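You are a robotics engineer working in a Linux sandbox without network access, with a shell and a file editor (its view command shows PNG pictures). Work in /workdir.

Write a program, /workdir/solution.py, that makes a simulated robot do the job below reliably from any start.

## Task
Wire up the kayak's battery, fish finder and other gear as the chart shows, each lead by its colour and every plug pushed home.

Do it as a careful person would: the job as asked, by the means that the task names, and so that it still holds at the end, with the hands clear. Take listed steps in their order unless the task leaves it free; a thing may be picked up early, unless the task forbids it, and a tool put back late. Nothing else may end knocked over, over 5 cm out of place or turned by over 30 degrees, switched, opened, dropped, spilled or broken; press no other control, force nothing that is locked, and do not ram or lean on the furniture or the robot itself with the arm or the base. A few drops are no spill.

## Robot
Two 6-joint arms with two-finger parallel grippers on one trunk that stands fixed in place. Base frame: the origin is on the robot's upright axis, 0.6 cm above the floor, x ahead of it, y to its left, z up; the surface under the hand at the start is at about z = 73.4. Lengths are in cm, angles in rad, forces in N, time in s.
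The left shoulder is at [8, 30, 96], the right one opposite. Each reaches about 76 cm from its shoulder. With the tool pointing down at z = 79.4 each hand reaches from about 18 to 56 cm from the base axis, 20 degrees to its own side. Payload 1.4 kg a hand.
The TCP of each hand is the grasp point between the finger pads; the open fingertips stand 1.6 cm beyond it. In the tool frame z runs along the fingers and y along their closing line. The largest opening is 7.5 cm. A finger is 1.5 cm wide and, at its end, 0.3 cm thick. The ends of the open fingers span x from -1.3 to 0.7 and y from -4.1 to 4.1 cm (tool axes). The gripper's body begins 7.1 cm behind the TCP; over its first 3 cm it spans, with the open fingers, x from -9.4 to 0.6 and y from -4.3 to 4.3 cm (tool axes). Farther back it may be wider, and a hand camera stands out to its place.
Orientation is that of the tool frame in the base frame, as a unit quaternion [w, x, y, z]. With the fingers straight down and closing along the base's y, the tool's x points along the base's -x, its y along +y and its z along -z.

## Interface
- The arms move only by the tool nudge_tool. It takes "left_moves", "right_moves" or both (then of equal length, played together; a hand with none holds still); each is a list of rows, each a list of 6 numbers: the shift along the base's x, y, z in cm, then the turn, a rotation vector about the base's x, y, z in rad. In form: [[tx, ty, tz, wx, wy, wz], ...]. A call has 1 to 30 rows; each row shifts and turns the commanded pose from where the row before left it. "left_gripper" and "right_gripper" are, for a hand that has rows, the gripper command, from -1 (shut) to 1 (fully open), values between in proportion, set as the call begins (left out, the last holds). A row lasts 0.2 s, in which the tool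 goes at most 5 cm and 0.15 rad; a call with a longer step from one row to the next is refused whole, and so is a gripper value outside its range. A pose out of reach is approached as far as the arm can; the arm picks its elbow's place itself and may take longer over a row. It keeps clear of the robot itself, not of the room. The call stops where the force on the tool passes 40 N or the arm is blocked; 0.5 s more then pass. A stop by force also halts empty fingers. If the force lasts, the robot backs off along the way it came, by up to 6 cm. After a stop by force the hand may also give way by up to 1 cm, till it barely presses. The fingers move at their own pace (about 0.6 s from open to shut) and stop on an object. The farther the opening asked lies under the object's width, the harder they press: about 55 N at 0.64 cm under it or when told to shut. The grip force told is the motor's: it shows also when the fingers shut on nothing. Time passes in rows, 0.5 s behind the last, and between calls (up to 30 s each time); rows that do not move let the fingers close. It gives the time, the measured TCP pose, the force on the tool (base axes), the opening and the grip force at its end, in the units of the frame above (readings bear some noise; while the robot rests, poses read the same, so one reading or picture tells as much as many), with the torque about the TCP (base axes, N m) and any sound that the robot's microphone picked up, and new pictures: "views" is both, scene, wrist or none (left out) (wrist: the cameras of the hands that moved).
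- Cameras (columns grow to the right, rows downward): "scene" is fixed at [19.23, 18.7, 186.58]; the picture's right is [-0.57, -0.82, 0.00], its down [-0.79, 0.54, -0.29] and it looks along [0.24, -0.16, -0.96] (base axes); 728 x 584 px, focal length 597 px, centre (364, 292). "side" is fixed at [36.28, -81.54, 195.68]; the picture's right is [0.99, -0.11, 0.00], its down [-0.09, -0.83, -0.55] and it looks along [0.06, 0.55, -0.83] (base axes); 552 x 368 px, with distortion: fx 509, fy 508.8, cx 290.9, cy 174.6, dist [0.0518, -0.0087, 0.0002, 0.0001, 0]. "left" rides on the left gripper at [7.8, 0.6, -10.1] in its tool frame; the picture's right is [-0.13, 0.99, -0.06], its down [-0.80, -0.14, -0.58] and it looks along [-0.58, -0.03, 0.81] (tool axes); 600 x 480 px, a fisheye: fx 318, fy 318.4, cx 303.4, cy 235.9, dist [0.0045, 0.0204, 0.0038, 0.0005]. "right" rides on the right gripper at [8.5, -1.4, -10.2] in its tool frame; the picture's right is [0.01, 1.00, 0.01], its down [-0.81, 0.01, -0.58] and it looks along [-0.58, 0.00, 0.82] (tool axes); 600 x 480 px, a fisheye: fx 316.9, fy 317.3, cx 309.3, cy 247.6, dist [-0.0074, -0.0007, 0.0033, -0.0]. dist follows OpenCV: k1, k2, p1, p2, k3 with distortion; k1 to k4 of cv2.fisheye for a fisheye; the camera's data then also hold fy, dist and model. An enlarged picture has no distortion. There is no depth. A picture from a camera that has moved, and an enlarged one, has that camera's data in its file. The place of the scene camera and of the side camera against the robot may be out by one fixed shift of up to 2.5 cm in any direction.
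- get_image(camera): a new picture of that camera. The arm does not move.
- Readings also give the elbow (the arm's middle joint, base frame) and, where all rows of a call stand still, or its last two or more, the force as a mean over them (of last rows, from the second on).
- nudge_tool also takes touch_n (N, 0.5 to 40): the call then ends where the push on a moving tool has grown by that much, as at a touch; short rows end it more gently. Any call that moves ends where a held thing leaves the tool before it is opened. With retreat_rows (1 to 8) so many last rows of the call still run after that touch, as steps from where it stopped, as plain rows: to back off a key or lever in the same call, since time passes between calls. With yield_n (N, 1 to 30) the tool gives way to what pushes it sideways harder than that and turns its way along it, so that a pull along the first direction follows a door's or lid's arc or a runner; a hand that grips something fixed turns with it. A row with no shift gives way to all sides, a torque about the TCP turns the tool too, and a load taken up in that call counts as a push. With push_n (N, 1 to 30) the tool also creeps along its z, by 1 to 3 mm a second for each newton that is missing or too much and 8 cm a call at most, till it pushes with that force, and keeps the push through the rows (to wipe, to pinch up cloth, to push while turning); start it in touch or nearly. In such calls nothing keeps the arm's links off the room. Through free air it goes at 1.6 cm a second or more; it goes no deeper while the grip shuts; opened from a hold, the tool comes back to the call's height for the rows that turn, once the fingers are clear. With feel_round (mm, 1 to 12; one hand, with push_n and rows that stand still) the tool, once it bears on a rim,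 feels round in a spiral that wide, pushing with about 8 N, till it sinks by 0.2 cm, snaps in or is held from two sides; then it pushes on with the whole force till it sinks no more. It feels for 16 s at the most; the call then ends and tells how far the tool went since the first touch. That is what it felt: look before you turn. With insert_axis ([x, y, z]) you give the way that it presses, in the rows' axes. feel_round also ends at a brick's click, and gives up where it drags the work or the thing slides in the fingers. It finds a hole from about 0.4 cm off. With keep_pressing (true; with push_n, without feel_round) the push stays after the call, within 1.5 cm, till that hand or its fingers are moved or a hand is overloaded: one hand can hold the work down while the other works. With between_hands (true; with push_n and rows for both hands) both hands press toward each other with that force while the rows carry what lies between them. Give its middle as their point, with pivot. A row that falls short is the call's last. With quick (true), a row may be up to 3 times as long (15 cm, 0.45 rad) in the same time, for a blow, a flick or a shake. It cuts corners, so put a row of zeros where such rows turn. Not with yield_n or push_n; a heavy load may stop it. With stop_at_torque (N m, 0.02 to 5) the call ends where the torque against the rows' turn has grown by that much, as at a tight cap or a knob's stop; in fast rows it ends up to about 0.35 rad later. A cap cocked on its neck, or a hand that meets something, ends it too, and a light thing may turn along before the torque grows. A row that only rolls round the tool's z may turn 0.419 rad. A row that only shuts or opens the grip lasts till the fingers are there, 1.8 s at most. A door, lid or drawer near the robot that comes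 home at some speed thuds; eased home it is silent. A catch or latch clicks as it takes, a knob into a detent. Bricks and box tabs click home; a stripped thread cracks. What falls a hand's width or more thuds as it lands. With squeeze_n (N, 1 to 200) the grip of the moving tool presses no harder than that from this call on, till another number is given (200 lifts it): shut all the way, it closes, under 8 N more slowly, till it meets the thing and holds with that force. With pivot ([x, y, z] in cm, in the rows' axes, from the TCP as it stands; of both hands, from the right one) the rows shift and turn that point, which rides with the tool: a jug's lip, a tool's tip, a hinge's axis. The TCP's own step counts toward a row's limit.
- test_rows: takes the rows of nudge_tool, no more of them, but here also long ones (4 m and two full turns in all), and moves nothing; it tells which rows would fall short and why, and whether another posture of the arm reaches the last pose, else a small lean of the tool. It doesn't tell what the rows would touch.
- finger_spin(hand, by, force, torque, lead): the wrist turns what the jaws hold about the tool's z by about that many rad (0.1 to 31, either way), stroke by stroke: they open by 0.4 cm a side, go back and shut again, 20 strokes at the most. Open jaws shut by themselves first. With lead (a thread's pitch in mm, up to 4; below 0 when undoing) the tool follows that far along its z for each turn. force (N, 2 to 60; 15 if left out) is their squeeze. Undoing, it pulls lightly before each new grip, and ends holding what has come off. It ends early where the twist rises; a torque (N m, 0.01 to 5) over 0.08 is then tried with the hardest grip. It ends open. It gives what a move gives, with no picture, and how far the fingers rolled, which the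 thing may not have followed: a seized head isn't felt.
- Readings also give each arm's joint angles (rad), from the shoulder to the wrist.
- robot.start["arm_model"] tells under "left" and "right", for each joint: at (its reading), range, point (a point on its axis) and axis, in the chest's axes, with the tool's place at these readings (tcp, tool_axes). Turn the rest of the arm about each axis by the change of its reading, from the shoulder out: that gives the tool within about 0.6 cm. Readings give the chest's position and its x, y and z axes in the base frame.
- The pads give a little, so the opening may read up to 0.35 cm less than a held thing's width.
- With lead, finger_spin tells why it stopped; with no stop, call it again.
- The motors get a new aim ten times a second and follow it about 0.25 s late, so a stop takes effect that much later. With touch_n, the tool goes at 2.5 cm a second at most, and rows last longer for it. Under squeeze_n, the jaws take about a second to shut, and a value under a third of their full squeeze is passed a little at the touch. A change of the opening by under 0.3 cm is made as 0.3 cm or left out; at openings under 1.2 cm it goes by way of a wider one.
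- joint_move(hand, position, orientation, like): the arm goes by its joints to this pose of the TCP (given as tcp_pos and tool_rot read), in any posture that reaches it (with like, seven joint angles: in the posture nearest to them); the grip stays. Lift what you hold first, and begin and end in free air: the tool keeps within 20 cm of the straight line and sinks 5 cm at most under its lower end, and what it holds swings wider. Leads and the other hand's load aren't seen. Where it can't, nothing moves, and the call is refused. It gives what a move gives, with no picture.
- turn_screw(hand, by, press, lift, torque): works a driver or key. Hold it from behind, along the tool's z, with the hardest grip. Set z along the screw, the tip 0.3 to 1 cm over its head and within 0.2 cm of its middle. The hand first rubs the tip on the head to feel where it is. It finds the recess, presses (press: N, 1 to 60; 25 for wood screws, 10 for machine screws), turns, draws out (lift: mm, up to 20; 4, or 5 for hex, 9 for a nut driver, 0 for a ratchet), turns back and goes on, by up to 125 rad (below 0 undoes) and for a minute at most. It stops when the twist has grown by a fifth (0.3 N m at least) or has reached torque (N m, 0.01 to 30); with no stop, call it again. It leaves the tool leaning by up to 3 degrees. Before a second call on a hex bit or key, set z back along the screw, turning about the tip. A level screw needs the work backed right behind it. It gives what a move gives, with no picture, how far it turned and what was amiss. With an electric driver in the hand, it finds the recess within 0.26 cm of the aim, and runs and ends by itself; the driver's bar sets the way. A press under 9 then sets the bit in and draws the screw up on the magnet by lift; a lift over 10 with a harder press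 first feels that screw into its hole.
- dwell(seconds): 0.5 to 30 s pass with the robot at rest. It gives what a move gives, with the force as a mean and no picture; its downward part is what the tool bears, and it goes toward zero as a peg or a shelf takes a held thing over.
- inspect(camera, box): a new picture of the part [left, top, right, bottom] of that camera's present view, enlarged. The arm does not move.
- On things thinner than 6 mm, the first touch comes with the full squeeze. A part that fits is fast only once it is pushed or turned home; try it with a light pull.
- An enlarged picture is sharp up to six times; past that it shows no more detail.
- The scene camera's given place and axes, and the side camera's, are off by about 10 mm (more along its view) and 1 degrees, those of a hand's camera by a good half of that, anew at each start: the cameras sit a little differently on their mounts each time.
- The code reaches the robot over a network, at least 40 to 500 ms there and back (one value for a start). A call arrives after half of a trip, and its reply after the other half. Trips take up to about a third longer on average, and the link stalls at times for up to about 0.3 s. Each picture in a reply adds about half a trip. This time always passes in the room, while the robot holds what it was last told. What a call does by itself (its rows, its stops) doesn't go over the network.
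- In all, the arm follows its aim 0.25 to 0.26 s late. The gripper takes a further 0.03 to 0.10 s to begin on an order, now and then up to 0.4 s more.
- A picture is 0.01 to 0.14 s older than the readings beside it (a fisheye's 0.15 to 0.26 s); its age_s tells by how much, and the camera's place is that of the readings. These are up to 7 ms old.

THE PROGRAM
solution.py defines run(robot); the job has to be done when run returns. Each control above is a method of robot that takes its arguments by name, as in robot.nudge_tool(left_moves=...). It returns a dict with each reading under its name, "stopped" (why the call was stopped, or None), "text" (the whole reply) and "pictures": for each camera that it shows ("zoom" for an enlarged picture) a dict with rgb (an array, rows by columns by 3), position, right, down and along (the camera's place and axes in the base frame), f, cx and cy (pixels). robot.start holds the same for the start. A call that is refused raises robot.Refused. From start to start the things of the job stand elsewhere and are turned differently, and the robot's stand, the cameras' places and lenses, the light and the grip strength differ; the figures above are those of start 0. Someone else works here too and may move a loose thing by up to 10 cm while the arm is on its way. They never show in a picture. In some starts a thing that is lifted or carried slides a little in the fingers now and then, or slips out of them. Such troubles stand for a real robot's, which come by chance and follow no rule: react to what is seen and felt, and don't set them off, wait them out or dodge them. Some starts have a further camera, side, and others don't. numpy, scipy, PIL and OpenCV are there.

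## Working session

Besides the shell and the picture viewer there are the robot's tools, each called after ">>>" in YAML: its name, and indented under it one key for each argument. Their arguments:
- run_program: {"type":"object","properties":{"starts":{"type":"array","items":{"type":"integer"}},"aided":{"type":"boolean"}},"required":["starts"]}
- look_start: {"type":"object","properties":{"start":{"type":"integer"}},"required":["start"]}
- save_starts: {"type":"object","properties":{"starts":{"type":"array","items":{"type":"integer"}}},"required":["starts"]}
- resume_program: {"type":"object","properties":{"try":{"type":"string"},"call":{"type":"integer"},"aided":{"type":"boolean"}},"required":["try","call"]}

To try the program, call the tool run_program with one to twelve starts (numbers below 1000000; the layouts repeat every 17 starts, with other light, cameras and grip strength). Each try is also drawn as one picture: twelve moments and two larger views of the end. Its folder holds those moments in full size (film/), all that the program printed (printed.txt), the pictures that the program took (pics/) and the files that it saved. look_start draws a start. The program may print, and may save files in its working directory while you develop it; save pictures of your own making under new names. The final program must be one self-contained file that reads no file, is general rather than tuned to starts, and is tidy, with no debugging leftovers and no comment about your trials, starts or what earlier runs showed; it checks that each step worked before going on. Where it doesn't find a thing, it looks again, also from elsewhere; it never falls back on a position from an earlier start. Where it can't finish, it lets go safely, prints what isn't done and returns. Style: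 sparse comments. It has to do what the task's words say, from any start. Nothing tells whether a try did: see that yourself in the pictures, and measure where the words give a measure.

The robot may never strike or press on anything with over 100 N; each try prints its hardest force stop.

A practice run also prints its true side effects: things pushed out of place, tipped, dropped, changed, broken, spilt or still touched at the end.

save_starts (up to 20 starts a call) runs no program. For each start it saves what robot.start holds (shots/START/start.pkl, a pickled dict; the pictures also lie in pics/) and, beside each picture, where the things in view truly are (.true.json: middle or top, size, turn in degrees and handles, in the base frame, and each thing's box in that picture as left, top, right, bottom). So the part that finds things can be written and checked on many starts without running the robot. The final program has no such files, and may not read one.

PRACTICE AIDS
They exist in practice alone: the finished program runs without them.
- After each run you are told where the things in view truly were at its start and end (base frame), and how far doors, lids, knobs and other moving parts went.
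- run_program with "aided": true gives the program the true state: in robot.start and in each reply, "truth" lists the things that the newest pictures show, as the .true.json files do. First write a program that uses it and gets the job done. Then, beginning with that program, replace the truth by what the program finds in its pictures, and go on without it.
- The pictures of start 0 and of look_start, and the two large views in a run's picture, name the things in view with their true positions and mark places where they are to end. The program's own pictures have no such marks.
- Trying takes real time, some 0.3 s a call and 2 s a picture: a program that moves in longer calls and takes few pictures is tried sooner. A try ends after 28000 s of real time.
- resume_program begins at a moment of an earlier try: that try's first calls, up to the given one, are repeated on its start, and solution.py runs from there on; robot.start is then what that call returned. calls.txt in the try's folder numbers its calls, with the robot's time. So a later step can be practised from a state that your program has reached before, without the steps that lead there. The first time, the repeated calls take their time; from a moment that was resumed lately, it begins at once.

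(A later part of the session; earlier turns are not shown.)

```bash
cd /workdir && cat src/p6_plan.py src/p3_ports.py
```

```text
# ---------------------------------------------------------------- planning

PAD = np.array([0.05, 0, 1.17])  # where a plug lies between the fingertips, in the tool frame
LIFT = 5.5
HARDEST_PUSH = 31


class Grasp:
    """A way to take a plug or a cable: how far along it, with what lean and roll, and whether from its front."""

    def __init__(self, arm, along, lean, roll=0, reverse=False):
        self.arm, self.along, self.lean, self.roll, self.reverse = arm, along, lean, roll, reverse

    def pose(self, plug):
        yaw = yaw_of(plug.axis) + 180 * self.reverse
        lean = self.lean + min(0, rise_of(plug.axis)) * (self.lean > 40)
        axes = turn(heading(yaw) * np.radians(self.roll)) @ tool_pose(0, yaw, lean)[:3, :3]
        pose = frame(plug.at(self.along) - axes @ PAD, axes)
        lowest = min(plug.centre[2], plug.at(self.along)[2]) - 0.62 * plug.scale
        rise = turn(heading(yaw) * np.radians(self.roll)) @ UP
        return shifted(pose, rise / rise[2] * (lowest - place(pose, FINGERTIPS)[:, 2].min()))

    def held(self, plug):
        return plug.moved(np.linalg.inv(self.pose(plug)))


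def pose_holding(held, plug, roll=0, tilt=0):
    """The tool's pose that puts a held plug in another's place, rolled about its axis and tilted about its tip."""
    def axes(axis, side):
        side = unit(side - axis * (side @ axis))
        return np.c_[axis, side, np.cross(axis, side)]

    side = turn(plug.axis * np.radians(roll)) @ np.cross(UP, plug.axis)
    turned = turn(-side * np.radians(tilt)) @ axes(plug.axis, side) @ axes(held.axis, np.array([0, 1.0, 0])).T
    return frame(plug.at(PLUG_TIP) - turned @ held.at(PLUG_TIP), turned)


def crowding(clutter, plug, along):
    """The cost of other leads lying on a plug or cable, or where the fingers come down beside it."""
    side = unit(np.cross(UP, plug.axis))
    swept = plug.at(along + np.linspace(-0.5, 0.5, 3))[:, None] + np.linspace(-1.4, 1.4, 9)[:, None] * side
    nose = plug.at(np.linspace(0, 2.2, 5) * plug.radius / Plug.radius)
    beside, ahead = (clutter.room(points, plug.colour).min() for points in (swept, nose))
    return 80 * max(0, 0.4 - beside) + 40 * max(0, 0.4 - ahead)


class Planner:
    """Chooses poses and paths that the arms can reach without touching anything."""

    def __init__(self, board, arms):
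        self.board, self.arms = board, arms

    def cost(self, arm, poses, least=0.25):
        """How cramped a run of poses is for an arm; infinite if it cannot take them."""
        joints, cost = None, 0
        for pose in poses:
            joints = arm.joints_for(pose, joints)
            room = -1 if joints is None else arm_clearance(self.board, arm, joints)
            if room < least:
                return np.inf
            slack = min(np.min(joints - arm.limits[0]), np.min(arm.limits[1] - joints), joints[2] - 0.45)
            cost = max(cost, 4 * max(0, 1 - room) + 12 * max(0, 0.25 - slack) + abs(joints[5]) + abs(joints[0]))
        return cost

    def taking(self, grasp, plug):
        pose = grasp.pose(plug)
        return self.cost(grasp.arm, [shifted(pose, UP * rise) for rise in (0, 2, 4, LIFT)]) + abs(grasp.roll) / 4

    def plugging(self, arm, held, port):
        """The cost of plugging in a held plug, and the hand's best roll and tilt for it."""
        best = np.inf, 0, 0
        for extra, roll, tilt in sorted((abs(roll) / 6 + tilt * 0.9, roll, tilt)
                                        for roll in (0, -15, 15) for tilt in (0, 2, 4, 6, 9)):
            if extra + 1.5 < best[0]:
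                seats = [self.board.seated_plug(port, held.colour, gap) for gap in (0, 4)]
                cost = self.cost(arm, [pose_holding(held, seat, roll, tilt) for seat in seats], least=0.1)
                best = min(best, (cost + extra, roll, tilt))
        return best

    def direct(self, plug, port, arms):
        """The cost of taking a plug and plugging it in with the same grip, and the best grasp for that."""
        best = np.inf, None
        for arm in arms:
            grasps = [Grasp(arm, -0.6, lean, roll) for lean in (48, 45, 42) for roll in (0, -12, 12)]
            costs = [self.taking(grasp, plug) + (48 - grasp.lean) / 3 for grasp in grasps]
            if min(costs) < best[0]:
                grasp = grasps[np.argmin(costs)]
                cost = min(costs) + self.plugging(arm, grasp.held(plug), port)[0]
                best = (cost, grasp) if cost < best[0] else best
        return best

    def pressing(self, port):
        """The grip on a plug in its port that can push hardest: (arm, the plug in the tool frame, roll)."""
        plug, best = self.board.seated_plug(port, port.colour), (np.inf, None)
        for arm, lean, roll in itertools.product(self.arms, (58, 54, 49), (0, -15, 15, -30, 30)):
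            held = Grasp(arm, -0.6, lean).held(plug)
            pose = pose_holding(held, plug, roll)
            cost = self.cost(arm, [pose, shifted(pose, UP * 3 - port.inward * 1.5)], least=0.1)
            if cost < np.inf:
                strength = arm.loading(arm.joints_for(pose), held.at(PLUG_TIP), port.inward)[1]
                cost += abs(roll) / 8 + 2 * max(0, HARDEST_PUSH - strength) + norm(arm.pose[:3, 3] - plug.centre) / 3
                best = (cost, (arm, held, roll)) if cost < best[0] else best
        if not best[1]:
            raise Trouble(f'the plug in {port} cannot be reached')
        return best[1]

    def any_grasp(self, piece):
        """The cost of taking a plug or cable only to move it, and the best grasp for that."""
        best = np.inf, None
        for roll, reverse, lean, arm in itertools.product((0, -11, 11, -20, 20), (False, True), (15, 0, 35), self.arms):
            grasp = Grasp(arm, 0, lean, roll, reverse)
            if abs(roll) / 4 + 2 < best[0]:
                cost = self.taking(grasp, piece) + abs(lean - 15) / 20
                best = (cost, grasp) if cost < best[0] else best
        return best

    def moves(self, end, k, piece, clutter):
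        """Ways to move a lead by a piece at its cable's k-th point: (cost, motion, the plug after it), best first."""
        board, plug = self.board, end.plug
        length, way, twist = (values.reshape(-1, 1) for values in np.meshgrid(
            [5, 8, 12, 17, 23], np.radians(np.arange(0, 360, 20)), np.radians(np.arange(-90, 91, 22.5))))
        shifts = length * np.c_[np.cos(way), np.sin(way), 0 * way]

        def carried(point, part=1.0):
            offset = (point - piece.centre) * [1, 1, 0]
            return point + shifts * part + offset * (np.cos(twist * part) - 1) + np.cross(UP, offset) * np.sin(twist * part)

        centres = carried(plug.centre)
        axes, cost = carried(plug.at(1)) - centres, 0.15 * length[:, 0] + np.abs(twist[:, 0])
        if k > 8:  # from afar a plug can only be dragged
            leader, centres = end.cable[k - 6], plug.centre
            for part in np.linspace(0.1, 1, 10):
                axes = unit((centres - carried(leader, part)) * [1, 1, 0])
                centres = carried(leader, part) + axes * norm(plug.centre - leader)
            cost += 40 * (unit(shifts) @ unit(plug.centre - piece.centre) + 0.2).clip(0)
        far = min(k + 32, len(end.cable) - 1)
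        old, new = piece.centre - end.cable[far], piece.centre + shifts - end.cable[far]
        swing = np.arctan2(np.cross(old, new)[:, 2], new @ old)
        cost += 3 * np.abs(twist[:, 0] - swing) + 0.4 * (norm(old) - norm(new) - 4).clip(0)
        leash = max(norm(piece.centre - end.cable[-1]), 0.85 * TRACE_STEP * (len(end.cable) - k))
        cost += 20 * (norm(piece.centre + shifts - end.cable[-1]) - leash).clip(0)
        room = np.min([clutter.room(centres + axes * along, end.colour) for along in (-2, 0, 2)], 0)
        cost += 4 * (3.5 - room).clip(0) + 4 * (2 - clutter.room(piece.centre + shifts, end.colour)).clip(0)
        cost += sum(1.5 * (clutter.room(piece.centre + shifts * part, end.colour) < 1.3) for part in (0.3, 0.5, 0.7))
        cost += 2.5 * (8 - board.clearance(centres)).clip(0) + 3 * board.beyond(centres - 2 * board.inward)
        cost += 3 * board.beyond(piece.centre + shifts) + 20 * (-unit(axes) @ board.inward).clip(0)
        for i in np.argsort(cost)[:14]:
            turned = turn(UP * twist[i])
            yield (cost[i], frame(piece.centre + shifts[i] - turned @ piece.centre, turned),
                   Plug(end.colour, board.at_height(centres[i], 0.75), axes[i] * [1, 1, 0], plug.scale))

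    def shift(self, end, ports, clutter, setbacks):
        """The best way to bring a plug where it can be taken for a port: (grasp, piece to take, motion)."""
        holds = [(k, end.stretch(k)) for k in (2, 5, 8, 12, 16, 20, 25, 30, 36) if k < len(end.cable) - 12]
        best = np.inf, None
        for k, piece in [(-3, end.plug)] * bool(end.plug.score) + holds:
            base = (0.35 * k + crowding(clutter, piece, 0) + 12 * setbacks(piece)
                    + 8 * max(0, self.board.beyond(piece.centre) - 4) * (k > 0))
            cost, grasp = self.any_grasp(piece) if base + 5 < best[0] else (np.inf, None)
            for extra, motion, plug in self.moves(end, k, piece, clutter) if grasp else []:
                extra += base + cost
                if extra < best[0]:
                    extra += 0.3 * self.taking(grasp, piece.moved(motion))
                if extra + 2 < best[0]:
                    extra += 0.4 * min(35, *(self.direct(plug, port, self.arms)[0] for port in ports))
                    best = (extra, (grasp, piece, motion)) if extra < best[0] else best
        if not best[1]:
            raise Trouble(f'the {end.colour} lead cannot be moved')
        return best[1]

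    def route(self, arm, goal, held=None):
        """A joint path to a pose: straight if that is clear, else by way of poses farther from the gear."""
        end = arm.joints_for(goal)
        if end is None:
            raise Trouble('a pose is out of reach')
        start = arm.pose
        wanted = min(1.5, *(arm_clearance(self.board, arm, joints, held) - 0.15 for joints in (arm.joints, end)))
        lowest = min(place(pose, HAND)[:, 2].min() for pose in (start, goal)) - 1
        detours = [(0, 0), (0, 3), (0, 7), (2, 11)] if held else [(0, 0), (4, 0), (4, 4), (10, 0), (10, 6), (18, 4), (2, 9)]
        for legs in sorted(itertools.product(detours, repeat=2), key=np.sum):
            stops = [shifted(pose, UP * up - self.board.inward * back)
                     for pose, (up, back) in zip((start, goal), legs) if up or back]
            path = [arm.joints]
            for stop in stops + [goal]:
                joints = arm.joints_for(stop)
                if joints is None:
                    break
                leg = straight_path(arm, path[-1], stop, 2.5) or joint_path(arm, path[-1], joints)
                if any(arm_clearance(self.board, arm, joints, held) < wanted
                       or place(arm.pose_at(joints), HAND)[:, 2].min() < lowest for joints in leg):
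                    break
                path += leg
            else:
                return path[1:]
        raise Trouble('there is no clear way')

    def overhead(self, arm, point):
        """A pose from which an arm's camera looks down on a point."""
        bearing = yaw_of(point - arm.points[0])
        for lean, height, swing in itertools.product((0, -12, 12, 25, 40), (9, 13, 17), (0, -40, 40, -80, 80)):
            ahead = heading(bearing + swing) * (2 - height * np.tan(np.radians(lean)))
            pose = tool_pose(point + ahead + UP * height, bearing + swing, lean)
            if self.cost(arm, [pose], least=1.5) < np.inf:
                return pose
        raise Trouble('a lead cannot be looked at')

    def lookout(self, arm, aside):
        """A pose high over the bench's front, from which the camera sees from the bench's edge to the ports."""
        along = np.cross(UP, self.board.inward)
        ports = self.board.middle + along * (aside * arm.side - self.board.middle[1]) / along[1]
        edge = self.board.at_height(ports - [28, 0, 0], 0)
        for lean in range(30, -1, -2):
            pose = tool_pose([np.clip(ports[0] - 26, 23, 32), aside * arm.side, ports[2] + 21], 0, lean)
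            local = place(np.linalg.inv(pose @ arm.camera), edge)
            if abs(local[1]) < 0.9 * local[2]:
                break
        return pose


# ---------------------------------------------------------------- ports

RING_RADIUS = 0.88


def ring_sightings(view):
    """Rough places of bright rings with a dark inside, ranged by their size."""
    grey = cv2.resize(view.grey, None, fx=2, fy=2, interpolation=cv2.INTER_CUBIC)
    ridges = cv2.morphologyEx(cv2.GaussianBlur(grey, (0, 0), 1), cv2.MORPH_TOPHAT, np.ones((13, 13)))
    found = []
    for level in (70, 45, 28, 16):
        outlines, tree = cv2.findContours((ridges > level).astype(np.uint8), cv2.RETR_CCOMP, cv2.CHAIN_APPROX_NONE)
        for outline, link in zip(outlines, tree[0] if outlines else []):
            if link[3] < 0 or not 24 < len(outline) < 260:
                continue
            middle, sides, _ = cv2.fitEllipse(outline)
            if min(sides) < 0.35 * max(sides) or abs(cv2.contourArea(outline) / np.prod(sides) - 0.78) > 0.04:
                continue
            ray = view.rays((np.array(middle) - 0.5) / 2)
            point = view.origin + ray * view.pixels_per_cm(view.origin + ray * 30) * 30 * 1.5 / (max(sides) / 2)
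            if all(norm(unit(p - view.origin) - ray) > 0.01 for p in found):
                found.append(point)
    return found


def find_rings(views):
    """Places where ring sightings from several views meet."""
    seen = [(k, p) for k, view in enumerate(views) for p in ring_sightings(view)]
    seen = [(k, p) for k, p in seen if 28 < p[0] < 85 and 66 < p[2] < 88]
    if len(seen) < 3:
        return []
    source, guesses = (np.array(column) for column in zip(*seen))
    origins = np.array([views[k].origin for k in source])
    rays, ranges = unit(guesses - origins), norm(guesses - origins)

    def agreeing(point):
        reach = np.sum((point - origins) * rays, 1)
        return (norm(point - origins - rays * reach[:, None]) < 0.25) & (np.abs(reach / ranges - 1) < 0.22)

    votes = []
    for a, b in itertools.combinations(range(len(seen)), 2):
        if norm(guesses[a] - guesses[b]) < 9 and rays[a] @ rays[b] < 0.985:
            vote = agreeing(meeting_point(origins[[a, b]], rays[[a, b]]))
            if vote[a] and vote[b]:
                votes.append(vote)
    votes, rings = np.reshape(votes, (-1, len(seen))), []
    while len(votes) and votes.sum(1).max() >= 3:
        best = votes[votes.sum(1).argmax()]
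        rings.append(meeting_point(origins[best], rays[best]))
        votes = votes & ~best
    return rings


def ring_marks(view, grid, inward, radius):
    """How much of an upright ring a view shows round each point of a grid, 0 to 1."""
    white = view.logs(0.6).min(2)
    marks = 0
    for angle in np.arange(20) * np.pi / 10:
        spoke = np.cross(inward, UP) * np.cos(angle) + UP * np.sin(angle)
        inner, crest, outer = (view.sample(grid + spoke * radius * part, white) for part in (0.6, 1, 1.45))
        marks += np.tanh((crest - np.maximum(inner, outer)) / 0.4).clip(0) / 20
    return marks * view.shows(grid, 3)


def face_grid(centre, inward, across, heights):
    """Points on an upright face, as a picture seen from its front."""
    right = np.cross(inward, UP)
    return centre + across[None, :, None] * right + heights[:, None, None] * UP


def sight_ring(view, centre, inward, radius, leeway=0.8):
    """Where on its face a view shows a ring: (point, visible share), or None."""
    cell = 0.04
    span = np.arange(-round((leeway + 1.4) / cell), round((leeway + 1.4) / cell) + 1) * cell
    white = cv2.GaussianBlur(view.rgb.min(2).astype(np.float32), (0, 0), max(0.3, 0.02 * view.pixels_per_cm(centre)))
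    patch = np.log(view.sample(face_grid(centre, inward, span, span), white) + 12)
    angles = np.linspace(0, 2 * np.pi, 72, endpoint=False)
    spokes = np.c_[np.cos(angles), np.sin(angles)]

    def at(points):
        return cv2.remap(patch, ((points - span[0]) / cell).astype(np.float32), None, cv2.INTER_LINEAR)

    def ridge(middle, r):
        inner, crest, outer = (at(middle + spokes * (r + d)) for d in (-0.24, 0, 0.24))
        return crest - np.maximum(inner, outer)

    steps = np.arange(-leeway, leeway + 0.01, 0.06)
    trials = np.stack(np.meshgrid(steps, steps), -1).reshape(-1, 1, 2)
    middle = trials[ridge(trials, radius).clip(0, 0.7).sum(1).argmax(), 0]
    radii = radius + np.linspace(-0.22, 0.22, 23)
    strength = ridge(middle, radii[7:-7, None, None]).max(0)
    clear = strength > max(0.2, 0.55 * np.percentile(strength, 90))
    if clear.mean() < 0.2:
        return None
    profile = np.exp(at(middle + spokes * radii[:, None, None]))[:, clear]
    profile = np.maximum(profile - (0.4 * profile.max(0) + 0.6 * profile[[0, -1]].max(0)), 1e-6)
    crest = middle + spokes[clear] * (radii @ profile / profile.sum(0))[:, None]
    fit = least_squares(lambda v: np.r_[norm(crest - v[:2]) - v[2], (v[2] - radius) * (1 if clear.mean() > 0.8 else 9)],
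                        np.r_[middle, radius], loss='soft_l1', f_scale=0.02)
    share = np.sum(np.abs(fit.fun[:-1]) < 0.06) / len(spokes)
    if share < 0.2:
        return None
    return face_grid(centre, inward, fit.x[:1], fit.x[1:2])[0, 0], share
```

```bash
cd /workdir && cat src/dev_base.py src/d1.py dl.py lg.py ed.py; ls runs | tail -12
```

```text
import pickle, sys, types, time, os, glob
np.set_printoptions(precision=2,suppress=True,linewidth=200,legacy='1.25')
_m=types.ModuleType('sol');sys.modules['sol']=_m
for _k,_v in list(globals().items()):
    if isinstance(_v,type) and _v.__module__ in ('<run_path>','__main__','builtins') and _k[0]!='_':
        _v.__module__='sol';setattr(_m,_k,_v)
class Spy:
    def __init__(s,robot,start=None):
        s._r=robot; s.start=start or robot.start; s.n=0; s.loud=False
    def __getattr__(s,k):
        f=getattr(s._r,k)
        if k=='Refused' or not callable(f): return f
        def g(**kw):
            r=f(**kw); s.n+=1
            if s.loud and k not in('inspect','get_image'):
                hs=[h for h in('left','right') if h+'_moves' in kw]
                rest=[l for l in r['text'].split('\n') if not l.startswith(('left_','right_','chest','clock','left joints','right joints'))]
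                print('#',s.n,k[:5],{a:(round(b,2) if isinstance(b,float) else b) for a,b in kw.items() if 'moves' not in a and 'axis' not in a},*[(h[0],len(kw[h+'_moves']),r.get(h+'_force'),r.get(h+'_grip_width'),r.get(h+'_grip_force')) for h in hs],' | '.join(rest)[:400])
            return r
        return g
def save_state(rig,name='S.pkl',**more):
    pickle.dump(dict(start=rig.robot.start,arms=rig.arms,**more),open(name,'wb'))
def resume(robot,path):
    D=pickle.load(open('/workdir/runs/'+path,'rb'))
    rig=Rig(Spy(robot,pickle.load(open('/workdir/runs/'+path.split('/')[0]+'/start.pkl','rb'))))
    for a,b in zip(rig.arms,D['arms']):
        a.errors=b.errors;a.droop=getattr(b,'droop',np.zeros(6))
        a.joints=b.joints;a.aim=b.aim;a.slack=b.slack;a.opening=b.opening
    return rig,D
def png(v,name): cv2.imwrite(name+'.png',v.rgb[...,::-1])
def draw_plug(v,face,d,k=1.0,im=None,col=(255,0,255)):
    im=v.rgb[...,::-1].copy() if im is None else im
    u=unit(np.cross(d,UP+1e-4));w=np.cross(d,u);a=np.linspace(0,2*np.pi,40)
    for s,r in [(-3.63,.3),(-2.7,.43),(-2.3,.75),(-.1,.75),(.88,.1)]:
        p=v.project(face+k*(s*d+r*(np.cos(a)[:,None]*u+np.sin(a)[:,None]*w)))
        cv2.polylines(im,[np.int32(np.clip(p,-1e4,1e4)*16)],False,col,1,cv2.LINE_AA,4)
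    return im
View.__getstate__=lambda s:{k:v for k,v in s.__dict__.items() if k!='blurred'}
def _ss(s,d):
    if 'jpg' in d: d['rgb']=cv2.imdecode(d.pop('jpg'),1);d['fingers']=cv2.imdecode(d.pop('fpng'),0)
    s.__dict__.update(d);s.blurred={};s.__dict__.setdefault('fingers',np.zeros(s.rgb.shape[:2],np.uint8))
View.__setstate__=_ss
COL=['red','white','blue','green','yellow']
import traceback
def fmt(x):
    if isinstance(x,End): return fmt(x.plug)+' n%d'%len(x.cable)
    if isinstance(x,Plug): return '%s%s y%.0f r%.0f s%.2f'%(x.colour[0]+'~'*isinstance(x,Stretch),np.round(x.centre,1 if x.centre[2]>20 else 2),yaw_of(x.axis),rise_of(x.axis),x.score)
    if isinstance(x,Grasp): return 'G(%s l%d r%d%s)'%(x.arm.name[0],x.lean,x.roll,' rev'*x.reverse)
    if isinstance(x,Arm): return x.name[0].upper()
    if isinstance(x,(list,tuple)): return '('+' '.join(fmt(y) for y in x[:5])+')'
    if isinstance(x,np.ndarray): return 'turn%.0f'%yaw_of(x[:3,0]) if x.shape==(4,4) else str(x) if x.size<7 else ''
    if isinstance(x,float): return '%.2f'%x
    if isinstance(x,(View,Clutter,Job,Board,Planner,Rig,Scene)) or callable(x): return ''
    return str(x)
SPY=[None]
def trace(cls,name,args=True):
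    f=getattr(cls,name)
    def g(*a,**k):
        n=SPY[0].n;A=[fmt(x) for x in a if fmt(x) and args]
        try: r=f(*a,**k)
        except Trouble as e:
            print('[%d]'%n,name,*A,'!!');raise
        print('[%d]'%n,name,*A,'->',fmt(r),fmt(r[1].moved(r[2])) if name=='shift' else 'w%.2f'%a[1].arm.opening if name=='take' else '');return r
    setattr(cls,name,g)
def keep(kind,*x):
    with open('L.pkl','ab') as f: pickle.dump((kind,SPY[0].n)+x,f)
def _gs(s):
    d={k:v for k,v in s.__dict__.items() if k not in('blurred','rgb','fingers')}
    d['jpg']=cv2.imencode('.jpg',s.rgb,[cv2.IMWRITE_JPEG_QUALITY,97,cv2.IMWRITE_JPEG_SAMPLING_FACTOR,cv2.IMWRITE_JPEG_SAMPLING_FACTOR_444])[1];d['fpng']=cv2.imencode('.png',s.fingers)[1];return d
View.__getstate__=_gs
def hook(job):
    SPY[0]=job.rig.robot
    for n in ('examine','take','line_up'): trace(Job,n)
    trace(Planner,'shift')
    le=Scene.loose_ends
    def g(s,c):
        r=le(s,c);print('   ends',fmt(r));return r
    Scene.loose_ends=g
    sr=sight_ring
    def g(v,c,*a):
        r=sr(v,c,*a);keep('ring',v,c,a,r);print('ring',r and '%s %.1f'%((r[0]-c)[1:],r[1]),end=' ');return r
    globals()['sight_ring']=g
    fh=fit_held
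    def g(v,h):
        r=fh(v,h);keep('held',v,h,r);d=(r.at(PLUG_TIP)-h.at(PLUG_TIP));print('held',np.array([d[1],d@np.cross(h.axis,[0,1,0])]),end=' ');return r
    globals()['fit_held']=g
    trace(Planner,'pressing')
    fb=Board.follow_battery
    def g(s,v):
        c=[p.centre for p in s.ports_of('battery')];r=fb(s,v)
        if r: print('BATTERY MOVED',[p.centre-x for p,x in zip(s.ports_of('battery'),c)][::3])
        return r
    Board.follow_battery=g
    fp=fit_plug
    def fit(view,plug,up,spread,reaches):
        r=fp(view,plug,up,spread,reaches)
        if len(reaches)>1: keep('fit',view,plug,up,spread,reaches,r)
        return r
    globals()['fit_plug']=fit
    fs=Clutter.fit_stretch
    fo=Rig.follow;ph=Job.push;cur=[]
    def push(s,arm,held,port,T,**k):
        cur[:]=[arm,held.at(PLUG_TIP),port,T];e=place(arm.pose,cur[1])-place(T,cur[1]);print('push tilt%.0f roll%.0f'%(rise_of(held.moved(T).axis),rise_of(T[:3,1])),np.array([e@port.inward,e@np.cross(UP,port.inward),e[2]]),end=' ')
        try: r=ph(s,arm,held,port,T,**k);print('HOME' if r else 'MISS');return r
        finally: cur.clear()
    def follow(s,paths,*a,**k):
        r=fo(s,paths,*a,**k)
        x=[l for l in r['text'].split('\n') if not l.startswith(('left_','right_','left j','right j','chest','clock','stops so','hardest')) and l.strip() and 'age_s' not in l]
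        if cur:
            arm,tip,port,T=cur;e=place(arm.pose,tip)-place(T,tip)
            t=arm.loading(arm.joints,tip,port.inward)[0];f=(arm.aim-arm.joints-arm.droop)[3]*10/t[3];e=place(arm.pose_at(arm.joints-JOINT_FLEX*t*f),tip)-place(T,tip)
            print('%.0fN:%.2f,%.2f,%.2f'%(f,e@port.inward,e@np.cross(UP,port.inward),e[2]),*x,end=' ')
        elif x: print('  #',SPY[0].n,' | '.join(x)[:300],[(a.force,a.opening) for a in paths])
        elif any(norm(a.force)>9 for a in paths): print('  #',SPY[0].n,'force',[a.force for a in paths])
        return r
    Rig.follow=follow;Job.push=push
    lo=Job.look_out
    st={k:v for k,v in job.rig.robot.start.items() if k!='pictures'};st['pictures']={k:v for k,v in job.rig.robot.start['pictures'].items() if k in('left','right')}
    pickle.dump(st,open('start.pkl','wb'))
    def look(s,*a,**k):
        pickle.dump(dict(arms=s.rig.arms,job={k:v for k,v in s.__dict__.items() if k!='rig'}),open('S%d.pkl'%SPY[0].n,'wb'))
        print('[%d] LOOK cpu%.0f'%(SPY[0].n,time.process_time()));r=lo(s,*a,**k);keep('look',r.views,s.board);return r
    Job.look_out=look
def run(robot):
    t0=time.time()
    if RESUME:
        rig,D=resume(robot,RESUME);rig.robot.n=int(RESUME.split('/S')[1][:-4])
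        job=Job.__new__(Job);job.__dict__.update(D['job']);job.rig=rig;job.planner.arms=rig.arms
    else: job=Job(Spy(robot))
    hook(job)
    try:
        if not RESUME: job.survey();print('scale',job.board.scale)
        job.wire()
    except Exception: traceback.print_exc(file=sys.stdout)
    print('DONE',sum(bool(p.colour) for p in job.board.ports.values()),'cpu',time.process_time(),'real',time.time()-t0)
    print(' '*3000)
RESUME=None
exec(open('/workdir/lib.py').read());exec(open('/workdir/src/d1.py').read())
def load(run):
    out=[]
    with open(glob.glob('/workdir/runs/%s/L.pkl'%run)[0],'rb') as f:
        while True:
            try: out.append(pickle.load(f))
            except EOFError: return out
def tile(v,p,tag='',S=300,draw=True):
    im=v.rgb[...,::-1].copy()
    if draw: im=draw_plug(v,p.at(1.35),p.axis,p.scale,im)
    x,y=v.project(p.centre);w=int(min(600,v.pixels_per_cm(p.centre)*(3.2 if abs(p.axis@unit(p.centre-v.origin))>.92 else 7)))
    im=cv2.resize(cv2.getRectSubPix(im,(w,w),(float(np.clip(x,0,599)),float(np.clip(y,0,599)))),(S,S),interpolation=cv2.INTER_AREA)[::-1,::-1].copy()
    cv2.putText(im,tag+' %.2f'%p.score,(2,14),0,.5,(0,255,0));return im
import sys,re,glob
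def rounds(run):
    t=open('/workdir/runs/%s/printed.txt'%run).read().rstrip()
    for part in re.split(r'\n(?=\[\d+\] (?:LOOK|pressing))',t)[1:]:
        n=re.match(r'\[(\d+)',part)[1];o=[n]
        for l in part.split('\n'):
            l=re.sub(r'\[ *(-?[\d.]+) +(-?[\d.]+) +([67]\d\.\d?) *\]',lambda m:'(%.0f,%.0f)'%(float(m[1]),float(m[2])),l)
            if 'LOOK' in l or l.startswith(('seated','   ends')): continue
            if m:=re.search(r'\] shift (\S+) (y-?\d+) r\S+ s(\S+) .*-> \(G\((.*?)\) (\S+) .*turn(-?\d+)\) \w~?(\S+)',l): o.append('SH %s%s%s by %s %s>%s t%s'%(m[1],m[2],'?'*(m[3]=='0.00'),m[4].replace(' ',''),m[5][1:] if '~' in m[5] else '',m[7],m[6]))
            elif m:=re.search(r'examine (.) .*-> \( (\S+) (y-?\d+) r(-?\d+)',l):
                if len(o)<2: o.append(m[1]+' '+m[2]+m[3]+(' r'+m[4])*(abs(int(m[4]))>4))
            elif m:=re.search(r'take G\((.*?)\).*w([\d.]+)$',l):
                if not o[1].startswith('SH'): o.append(m[1][2:].replace(' r0',''))
            elif m:=re.search(r'held \[ *(\S+) +(\S+?) *\].*line_up .* s[\d.]+ (\S+) .*?(\S+) -?1.00 -> .* r(\d+) s(\S+)',l): o.append('%s.%s h%s r%s'%(m[3][:3],m[4][:3],m[2],m[5])+(' s'+m[6])*(float(m[6])<1))
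            elif m:=re.match(r'push tilt(-?\d+) roll(-?\d+) .*(HOME|MISS)',l):
                s=re.findall(r'(-?\d+)N:(-?[\d.]+)',l);f=max(s,key=lambda x:int(x[0]));o.append('%s%s %sN d%s'%(('t%s '%m[1])*(abs(int(m[1]))>0),m[3],f[0],f[1])+' BLOCKED'*('stopped' in l))
            elif 'pressing' in l: o.append('PRESS')
            elif m:=re.search(r'examine (.) (\S+) (y-?\d+).*!!',l):
                if len(o)<2: o.append(m[1]+' '+m[2]+m[3])
            elif l.endswith('!!'): pass
            else: o.append(re.sub(r' +',' ',l.replace('TROUBLE the','!').replace('array','').replace('; the commanded pose is now the measured one',''))[:150])
        yield ' '.join(o).replace('0.','.') if 0 else ' '.join(o)
for a in sys.argv[1:]:
    if a[0]=='-': continue
    for d in sorted(glob.glob('/workdir/runs/'+a)):
        R=list(rounds(d.split('/')[-1]));print('==',d.split('/')[-1])
        for r in R:
            if '-b' not in sys.argv or re.search(r'!|MISS|#|DONE|TROUBLE|Error|MOVED',r): print(r)
def sub(f,a,b,n=1):
    p='/workdir/src/'+f;s=open(p).read()
    assert s.count(a)>=1,('missing',f,a[:60])
    open(p,'w').write(s.replace(a,b) if n==0 else s.replace(a,b,n))
def cut(f,a,b,new):
    p='/workdir/src/'+f;s=open(p).read();i=s.index(a);j=s.index(b,i+1) if b else len(s)
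    open(p,'w').write(s[:i]+new+s[j:])
P1,P2,P3,P4,P5,P6,P7='p1_core.py p2_rig.py p3_ports.py p4_plugs.py p5_board.py p6_plan.py p7_job.py'.split()
017_start47
018_start36
018_start37
018_start45
019_start37
020_start37
021_start34
021_start36
021_start39
021_start40
021_start41
021_start42
```

```bash
cd /workdir && python3 lg.py 021_start39 021_start40 021_start41 021_start42 | cut -c1-420
```

```text
== 021_start39
27 SH w(29,-12)y-176 by rl15r0rev ~(33,-12)>(41,-12) t-90
45 R b(32,7)y66 l45 bat.PUM h-0.01 r40 t6 MISS 23N d0.81  # 75 force [([ 9.4, 4.9, -4.4])]
79 PRESS
87 L y(31,47)y71 l48 tra.SON h0.09 r49 HOME 18N d0.93
116 L y(38,21)y-74 l48 fis.SON h0.08 r48 MISS 22N d0.49  # 143 force [([ 20.5, 2.7, -15.4])]
147 PRESS HOME 28N d0.88
164 L b(37,-21)y-78 l48 liv.PUM h0.05 r48 HOME 22N d1.38
195 L r(48,54)y79 l48 r-12 fis.POW h0.17 r48 MISS 22N d0.41  # 223 force [([ 19.2, 0.5, -14.6])]
227 PRESS HOME 22N d1.05
242 R g(45,-1)y111 ! green plug cannot be taken as it lies
248 SH r(50,16)y-24 by ll15r0 ~(43,19)>(34,26) t-45
264 SH r(25,21)y-168? by ll15r0rev ~(31,22)>(35,45) t-90
279 L r(30,53)y104 l48 bat.FIN h0.05 r48 MISS 22N d0.83  # 310 force [([ 19.7, -1.7, -16. ])]
314 PRESS HOME 25N d0.26
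330 L b(47,14)y57 ! blue plug cannot be taken as it lies
336 SH b(47,14)y66 by rl35r0 ~(44,9)>(37,6) t23
353 R b(37,12)y75 l48 bat.PUM h-0.05 r48 HOME 16N d1.15
384 SH g(44,-1)y107 by rl15r20rev ~(52,-20)>(44,-35) t90 ! fingers do not hold the green lead as they should
398 SH w(37,-12)y159 by ll15r0rev >(38,-7) t-68
416 SH w(36,-10)y149 by ll15r0rev >(38,2) t-68
434 R w(34,-3)y127 l45 ste.LIG h-0.09 r43 HOME 15N d1.00
463 SH w(44,27)y79 by ll35r0rev ~(46,16)>(37,1) t45
479 SH w(22,3)y111? by rl15r0rev ~(37,-16)>(49,-36) t90
496 SH w(33,-35)y-160? by rl15r0rev ~(36,-34)>(38,-22) t90
511 SH w(30,-25)y-178? by rl15r0rev ~(35,-24)>(39,-21) t90
527 SH w(30,-24)y151 by rl15r0rev >(39,-17) t-68 ! white lead is not where it was seen
532 SH w(29,-25)y-174? by rl15r0rev ~(37,-23)>(43,-18) t-90
548 SH w(29,-18)y178? by rl15r0rev ~(35,-19)>(39,-17) t-90
563 SH w(29,-17)y-179? by rl15r0rev ~(33,-17)>(39,-12) t90
579 SH w(29,-23)y-149? by rl15r0rev ~(34,-20)>(38,-24) t90 DONE 7 cpu 124.022379394 real 1377.3378751277924
== 021_start40
27 R g(37,-22)y83 l48 bat.SOL h-0.05 r49 HOME 18N d0.99
57 R w(35,-47)y-80 l48 ste.LIG h0.03 r49 MISS 22N d0.28 ste.LIG h0.07 r47 HOME 21N d0.65
102 R g(35,-39)y-96 ! green plug cannot be taken as it lies
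107 L y(30,4)y-97 ! yellow plug cannot be taken as it lies
113 L y(35,37)y72 l48 tra.SON h0.03 r48 MISS 21N d0.41 tra.SON h-0. r48 MISS 22N d0.34 tra.SON h-0.03 r49 MISS 22N d0.36 ! yellow plug does not go into transducer SONAR
175 L y(28,4)y-87 l48 fis.SON h0.03 r49 MISS 22N d0.45  # 204 force [([ 18.7, -1.8, -14.3])]
208 PRESS HOME 27N d0.74
225 L r(32,0)y-108 l48 bat.FIN h-0.01 r48 HOME 17N d0.87
255 L y(33,40)y93 l48 tra.SON h-0.13 r48 MISS 21N d0.35 tra.SON h-0. r48 HOME 19N d1.09
299 R g(35,-39)y-97 l48 sol.SOL h0.1 r47 HOME 18N d0.83
328 SH r(38,24)y68 by ll15r0 ~(36,18)>(32,11) t0
344 R r(30,21)y88 l48 fis.POW h0.04 r48 HOME 12N d1.26
372 SH w(46,7)y70 by rl35r0 ~(41,-7)>(33,-22) t23
390 R w(37,-3)y93 l48 bat.LIG h-0.11 r49 HOME 15N d0.95
419 SH b(43,-8)y167 by rl35r-20 ~(48,-17)>(34,-28) t-23 ! blue lead cannot be taken there
425 SH b(46,-49)y-96? by rl0r-20rev ~(47,-24)>(34,-13) t-68 ! fingers do not hold the blue lead as they should
438 SH b(47,-45)y-86? by rl15r-20rev ~(47,-21)>(37,-13) t-68 ! fingers do not hold the blue lead as they should
451 SH b(43,-8)y165 by rl0r-20 ~(48,-12)>(32,-18) t-68 ! blue lead cannot be taken there
457 TROUBLE no loose plug is seen
461 TROUBLE no loose plug is seen
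464 SH b(47,-48)y-95 by rl0r20 >(38,-34) t0
480 R b(38,-35)y-81 l48 liv.PUM h-0.02 r48 MISS 22N d0.60  # 507 force [([ 27.9, -1.9, -25.7])]
511 PRESS HOME 16N d0.60
524 SH b(41,-3)y98 by rl15r0 ~(37,-26)>(36,-34) t0
540 SH b(36,-10)y108 by rl15r0 ~(37,-14)>(33,-15) t-23 ! blue lead cannot be taken there
546 R b(36,-10)y110 l48 bat.PUM h-0.03 r48 MISS 22N d0.31 bat.PUM h-0.03 r48 MISS 22N d0.33 bat.PUM h0. r48 MISS 22N d0.32 ! blue plug does not go into battery PUMP
612 SH b(41,-9)y79? by rl15r0rev ~(32,-26)>(35,-43) t90
629 SH b(21,-28)y148 by rl0r-11rev >(33,-28) t-68 ! blue lead cannot be taken there
634 SH b(22,-28)y146 by rl15r0rev ~(30,-41)>(39,-56) t68
650 SH b(20,-50)y156? by rl15r0rev ~(26,-52)>(34,-38) t-90 DONE 9 cpu 112.778271815 real 1556.211921930313
== 021_start41
27 L y(39,39)y108 TROUBLE a pose is out of reach
35 L y(41,7)y-81 l48 fis.SON h0.01 r47 MISS 22N d0.50 fis.SON h-0.03 r48 MISS 22N d0.49 fis.SON h-0.13 r51 MISS 22N d0.08 ! yellow plug does not go into fish finder SONAR
97 SH y(28,24)y173? by ll15r0rev ~(34,23)>(43,31) t-90  # 107 force [([-4.5, -0.1, 15.2])]  # 108 force [([-4.6, 0.3, 14.4])]
113 SH y(30,33)y-168? by ll15r0rev ~(33,34)>(45,38) t90  # 122 force [([-4.9, -0.6, 9.6])]  # 123 force [([-5.3, -0.1, 13.4])]  # 124 force [([-4. , -0.8, 14.8])]
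129 R b(54,-41)y-90 ! blue plug cannot be taken as it lies
134 R g(44,-8)y99 l42 bat.SOL h0.08 r42 t4 HOME 21N d0.97
165 R g(41,-36)y-86 l45 sol.SOL h0.03 r45 MISS 21N d0.71 sol.SOL h-0.06 r46 MISS 22N d0.25 sol.SOL h-0.12 r48 MISS 23N d0.23 ! green plug does not go into solar panel SOLAR
227 R g(46,-27)y-42 l45 sol.SOL h-0.08 r45 HOME 21N d0.87
256 R b(50,-1)y86  # 267 force [([-10.9, -4.1, 8.9])]  # 268 force [([-10.7, -3.2, 11.3])] ! fingers do not get down beside the blue lead
269 R b(50,-1)y98 ! blue plug cannot be taken as it lies
276 L y(51,24)y-108 ! yellow plug cannot be taken as it lies
282 SH b(50,-1)y90 by ll15r20rev ~(51,-4)>(46,-6) t0
298 R b(45,-2)y104 l42 bat.PUM h0.03 r41 t4 MISS 21N d0.74 bat.PUM h-0.06 r43 t2 MISS 22N d0.29 bat.PUM h0.06 r41 t4 MISS 22N d0.28 ! blue plug does not go into battery PUMP
370 R b(53,-37)y-57 l45 liv.PUM h-0.27 r47 MISS 22N d0.25 liv.PUM h-0.03 r47 MISS 22N d0.23 liv.PUM h0.03 r47 MISS 21N d0.27 ! blue plug does not go into livewell pump PUMP
433 R w(38,-31)y-105 ! white plug cannot be taken as it lies
438 R b(50,-32)y-18 l45 liv.PUM h-0.02 r45 HOME 15N d0.60
465 SH r(52,7)y-85 by ll15r-11rev ~(52,13)>(44,16) t0
480 L r(45,10)y-104 r5 l45 r12 bat.FIN h0.02 r43 HOME 21N d1.08
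512 L y(37,44)y107 l48 tra.SON h0.04 r48 MISS 23N d0.09 tra.SON h0.03 r48 MISS 22N d0.52 tra.SON h0. r48 MISS 23N d0.11 ! yellow plug does not go into transducer SONAR
574 L r(42,29)y87 l45 fis.POW h0.06 r44 MISS 22N d0.63 fis.POW h-0.03 r44 HOME 21N d0.84
618 L y(49,34)y55 l45 tra.SON h0.01 r46 MISS 22N d0.61 tra.SON h-0.03 r46 MISS 22N d0.62 tra.SON h-0.09 r48 s0.94 MISS 22N d0.16 ! yellow plug does not go into transducer SONAR
680 L y(40,4)y-108 l45 fis.SON h0.04 r45 MISS 22N d0.50 fis.SON h-0.01 r45 MISS 22N d0.44 fis.SON h0. r45 MISS 22N d0.03 ! yellow plug does not go into fish finder SONAR
746 L y(51,21)y32 r-11  # 757 force [([-7.2, 1.2, 6.5])] ! fingers do not get down beside the yellow lead
758 R b(43,-4)y47 l48 bat.PUM h-0.03 r48 MISS 22N d0.28 bat.PUM h0. r48 HOME 17N d1.18
804 SH w(38,-31)y-101 by rl15r0 >(41,-27) t23
821 R w(41,-27)y-89 l42 ste.LIG h-0.05 r41 t2 MISS 21N d0.44 ste.LIG h0.03 r41 t4 MISS 22N d0.60 ste.LIG h-0.12 r44 MISS 21N d0.41 ! white plug does not go into stern light LIGHT
882 R w(40,16)y93 l45 bat.LIG h-0.13 r45 HOME 21N d1.17
916 R w(50,-46)y-72 l48 ste.LIG h0.11 r48 MISS 22N d0.38 ste.LIG h0.03 r47 HOME 21N d1.23
962 L y(50,35)y34 l48 tra.SON h0.02 r48 s0.98 MISS 23N d0.13 tra.SON h0. r48 MISS 23N d0.13 tra.SON h0. r48 MISS 23N d0.16 ! yellow plug does not go into transducer SONAR
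1023 SH y(50,19)y75 by ll15r0rev ~(43,21)>(41,33) t-45 DONE 8 cpu 148.670287066 real 2593.8938722610474
== 021_start42
27 R b(25,-40)y-105 l48 liv.PUM h-0.14 r48 HOME 19N d0.68
56 R b(37,2)y66 r5 l45 bat.PUM h-0.11 r46 HOME 18N d0.81
89 L y(50,43)y46 l48 tra.SON h-0.03 r48 HOME 21N d0.88
119 L y(46,11)y-39 l48 fis.SON h-0.1 r49 HOME 18N d0.74
148 L r(40,5)y-88 l48 bat.FIN h0.02 r48 HOME 15N d1.01
177 R r(31,25)y85 l48 fis.POW h0.14 r48 HOME 14N d1.44
207 R w(28,30)y71 ! white lead is not where it was seen
214 SH g(45,-5)y113? by rl15r-20 ~(45,-16)>(39,-26) t45 ! fingers do not hold the green lead as they should
228 SH g(36,-34)y-136 by rl35r0rev >(32,-30) t45
244 L g(31,-31)y-103 ! green lead is not where it was seen
250 SH g(46,-3)y45 by rl15r0 ~(37,-14)>(31,-24) t-68
268 L g(22,-36)y-109 l48 r12 sol.SOL h-0.01 r49 s0.98 HOME 9N d1.41
296 SH g(48,-14)y-46 by rl15r0rev ~(37,-19)>(38,-24) t23  # 307 force [([-0.1, -0.7, 10.9])]  # 308 force [([-1.2, -2.1, 12.7])] ! fingers do not hold the green lead as they should  # 309 force [([-0.1, -0.6, 10.8])]
310 R g(38,1)y45 l45 bat.SOL h-0.05 r44 t2 HOME 18N d0.65
343 R w(28,30)y70 l48 bat.LIG h0.14 r47 HOME 21N d1.24
375 R w(27,-38)y-58 l48 r-12 ste.LIG h0.15 r47 MISS 22N d0.40  # 403 force [([ 20.7, -2.5, -16.8])]
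407 PRESS MISS 31N d0.85
425 PRESS HOME 21N d0.48
440 DONE 10 cpu 71.842626751 real 886.3502242565155
```

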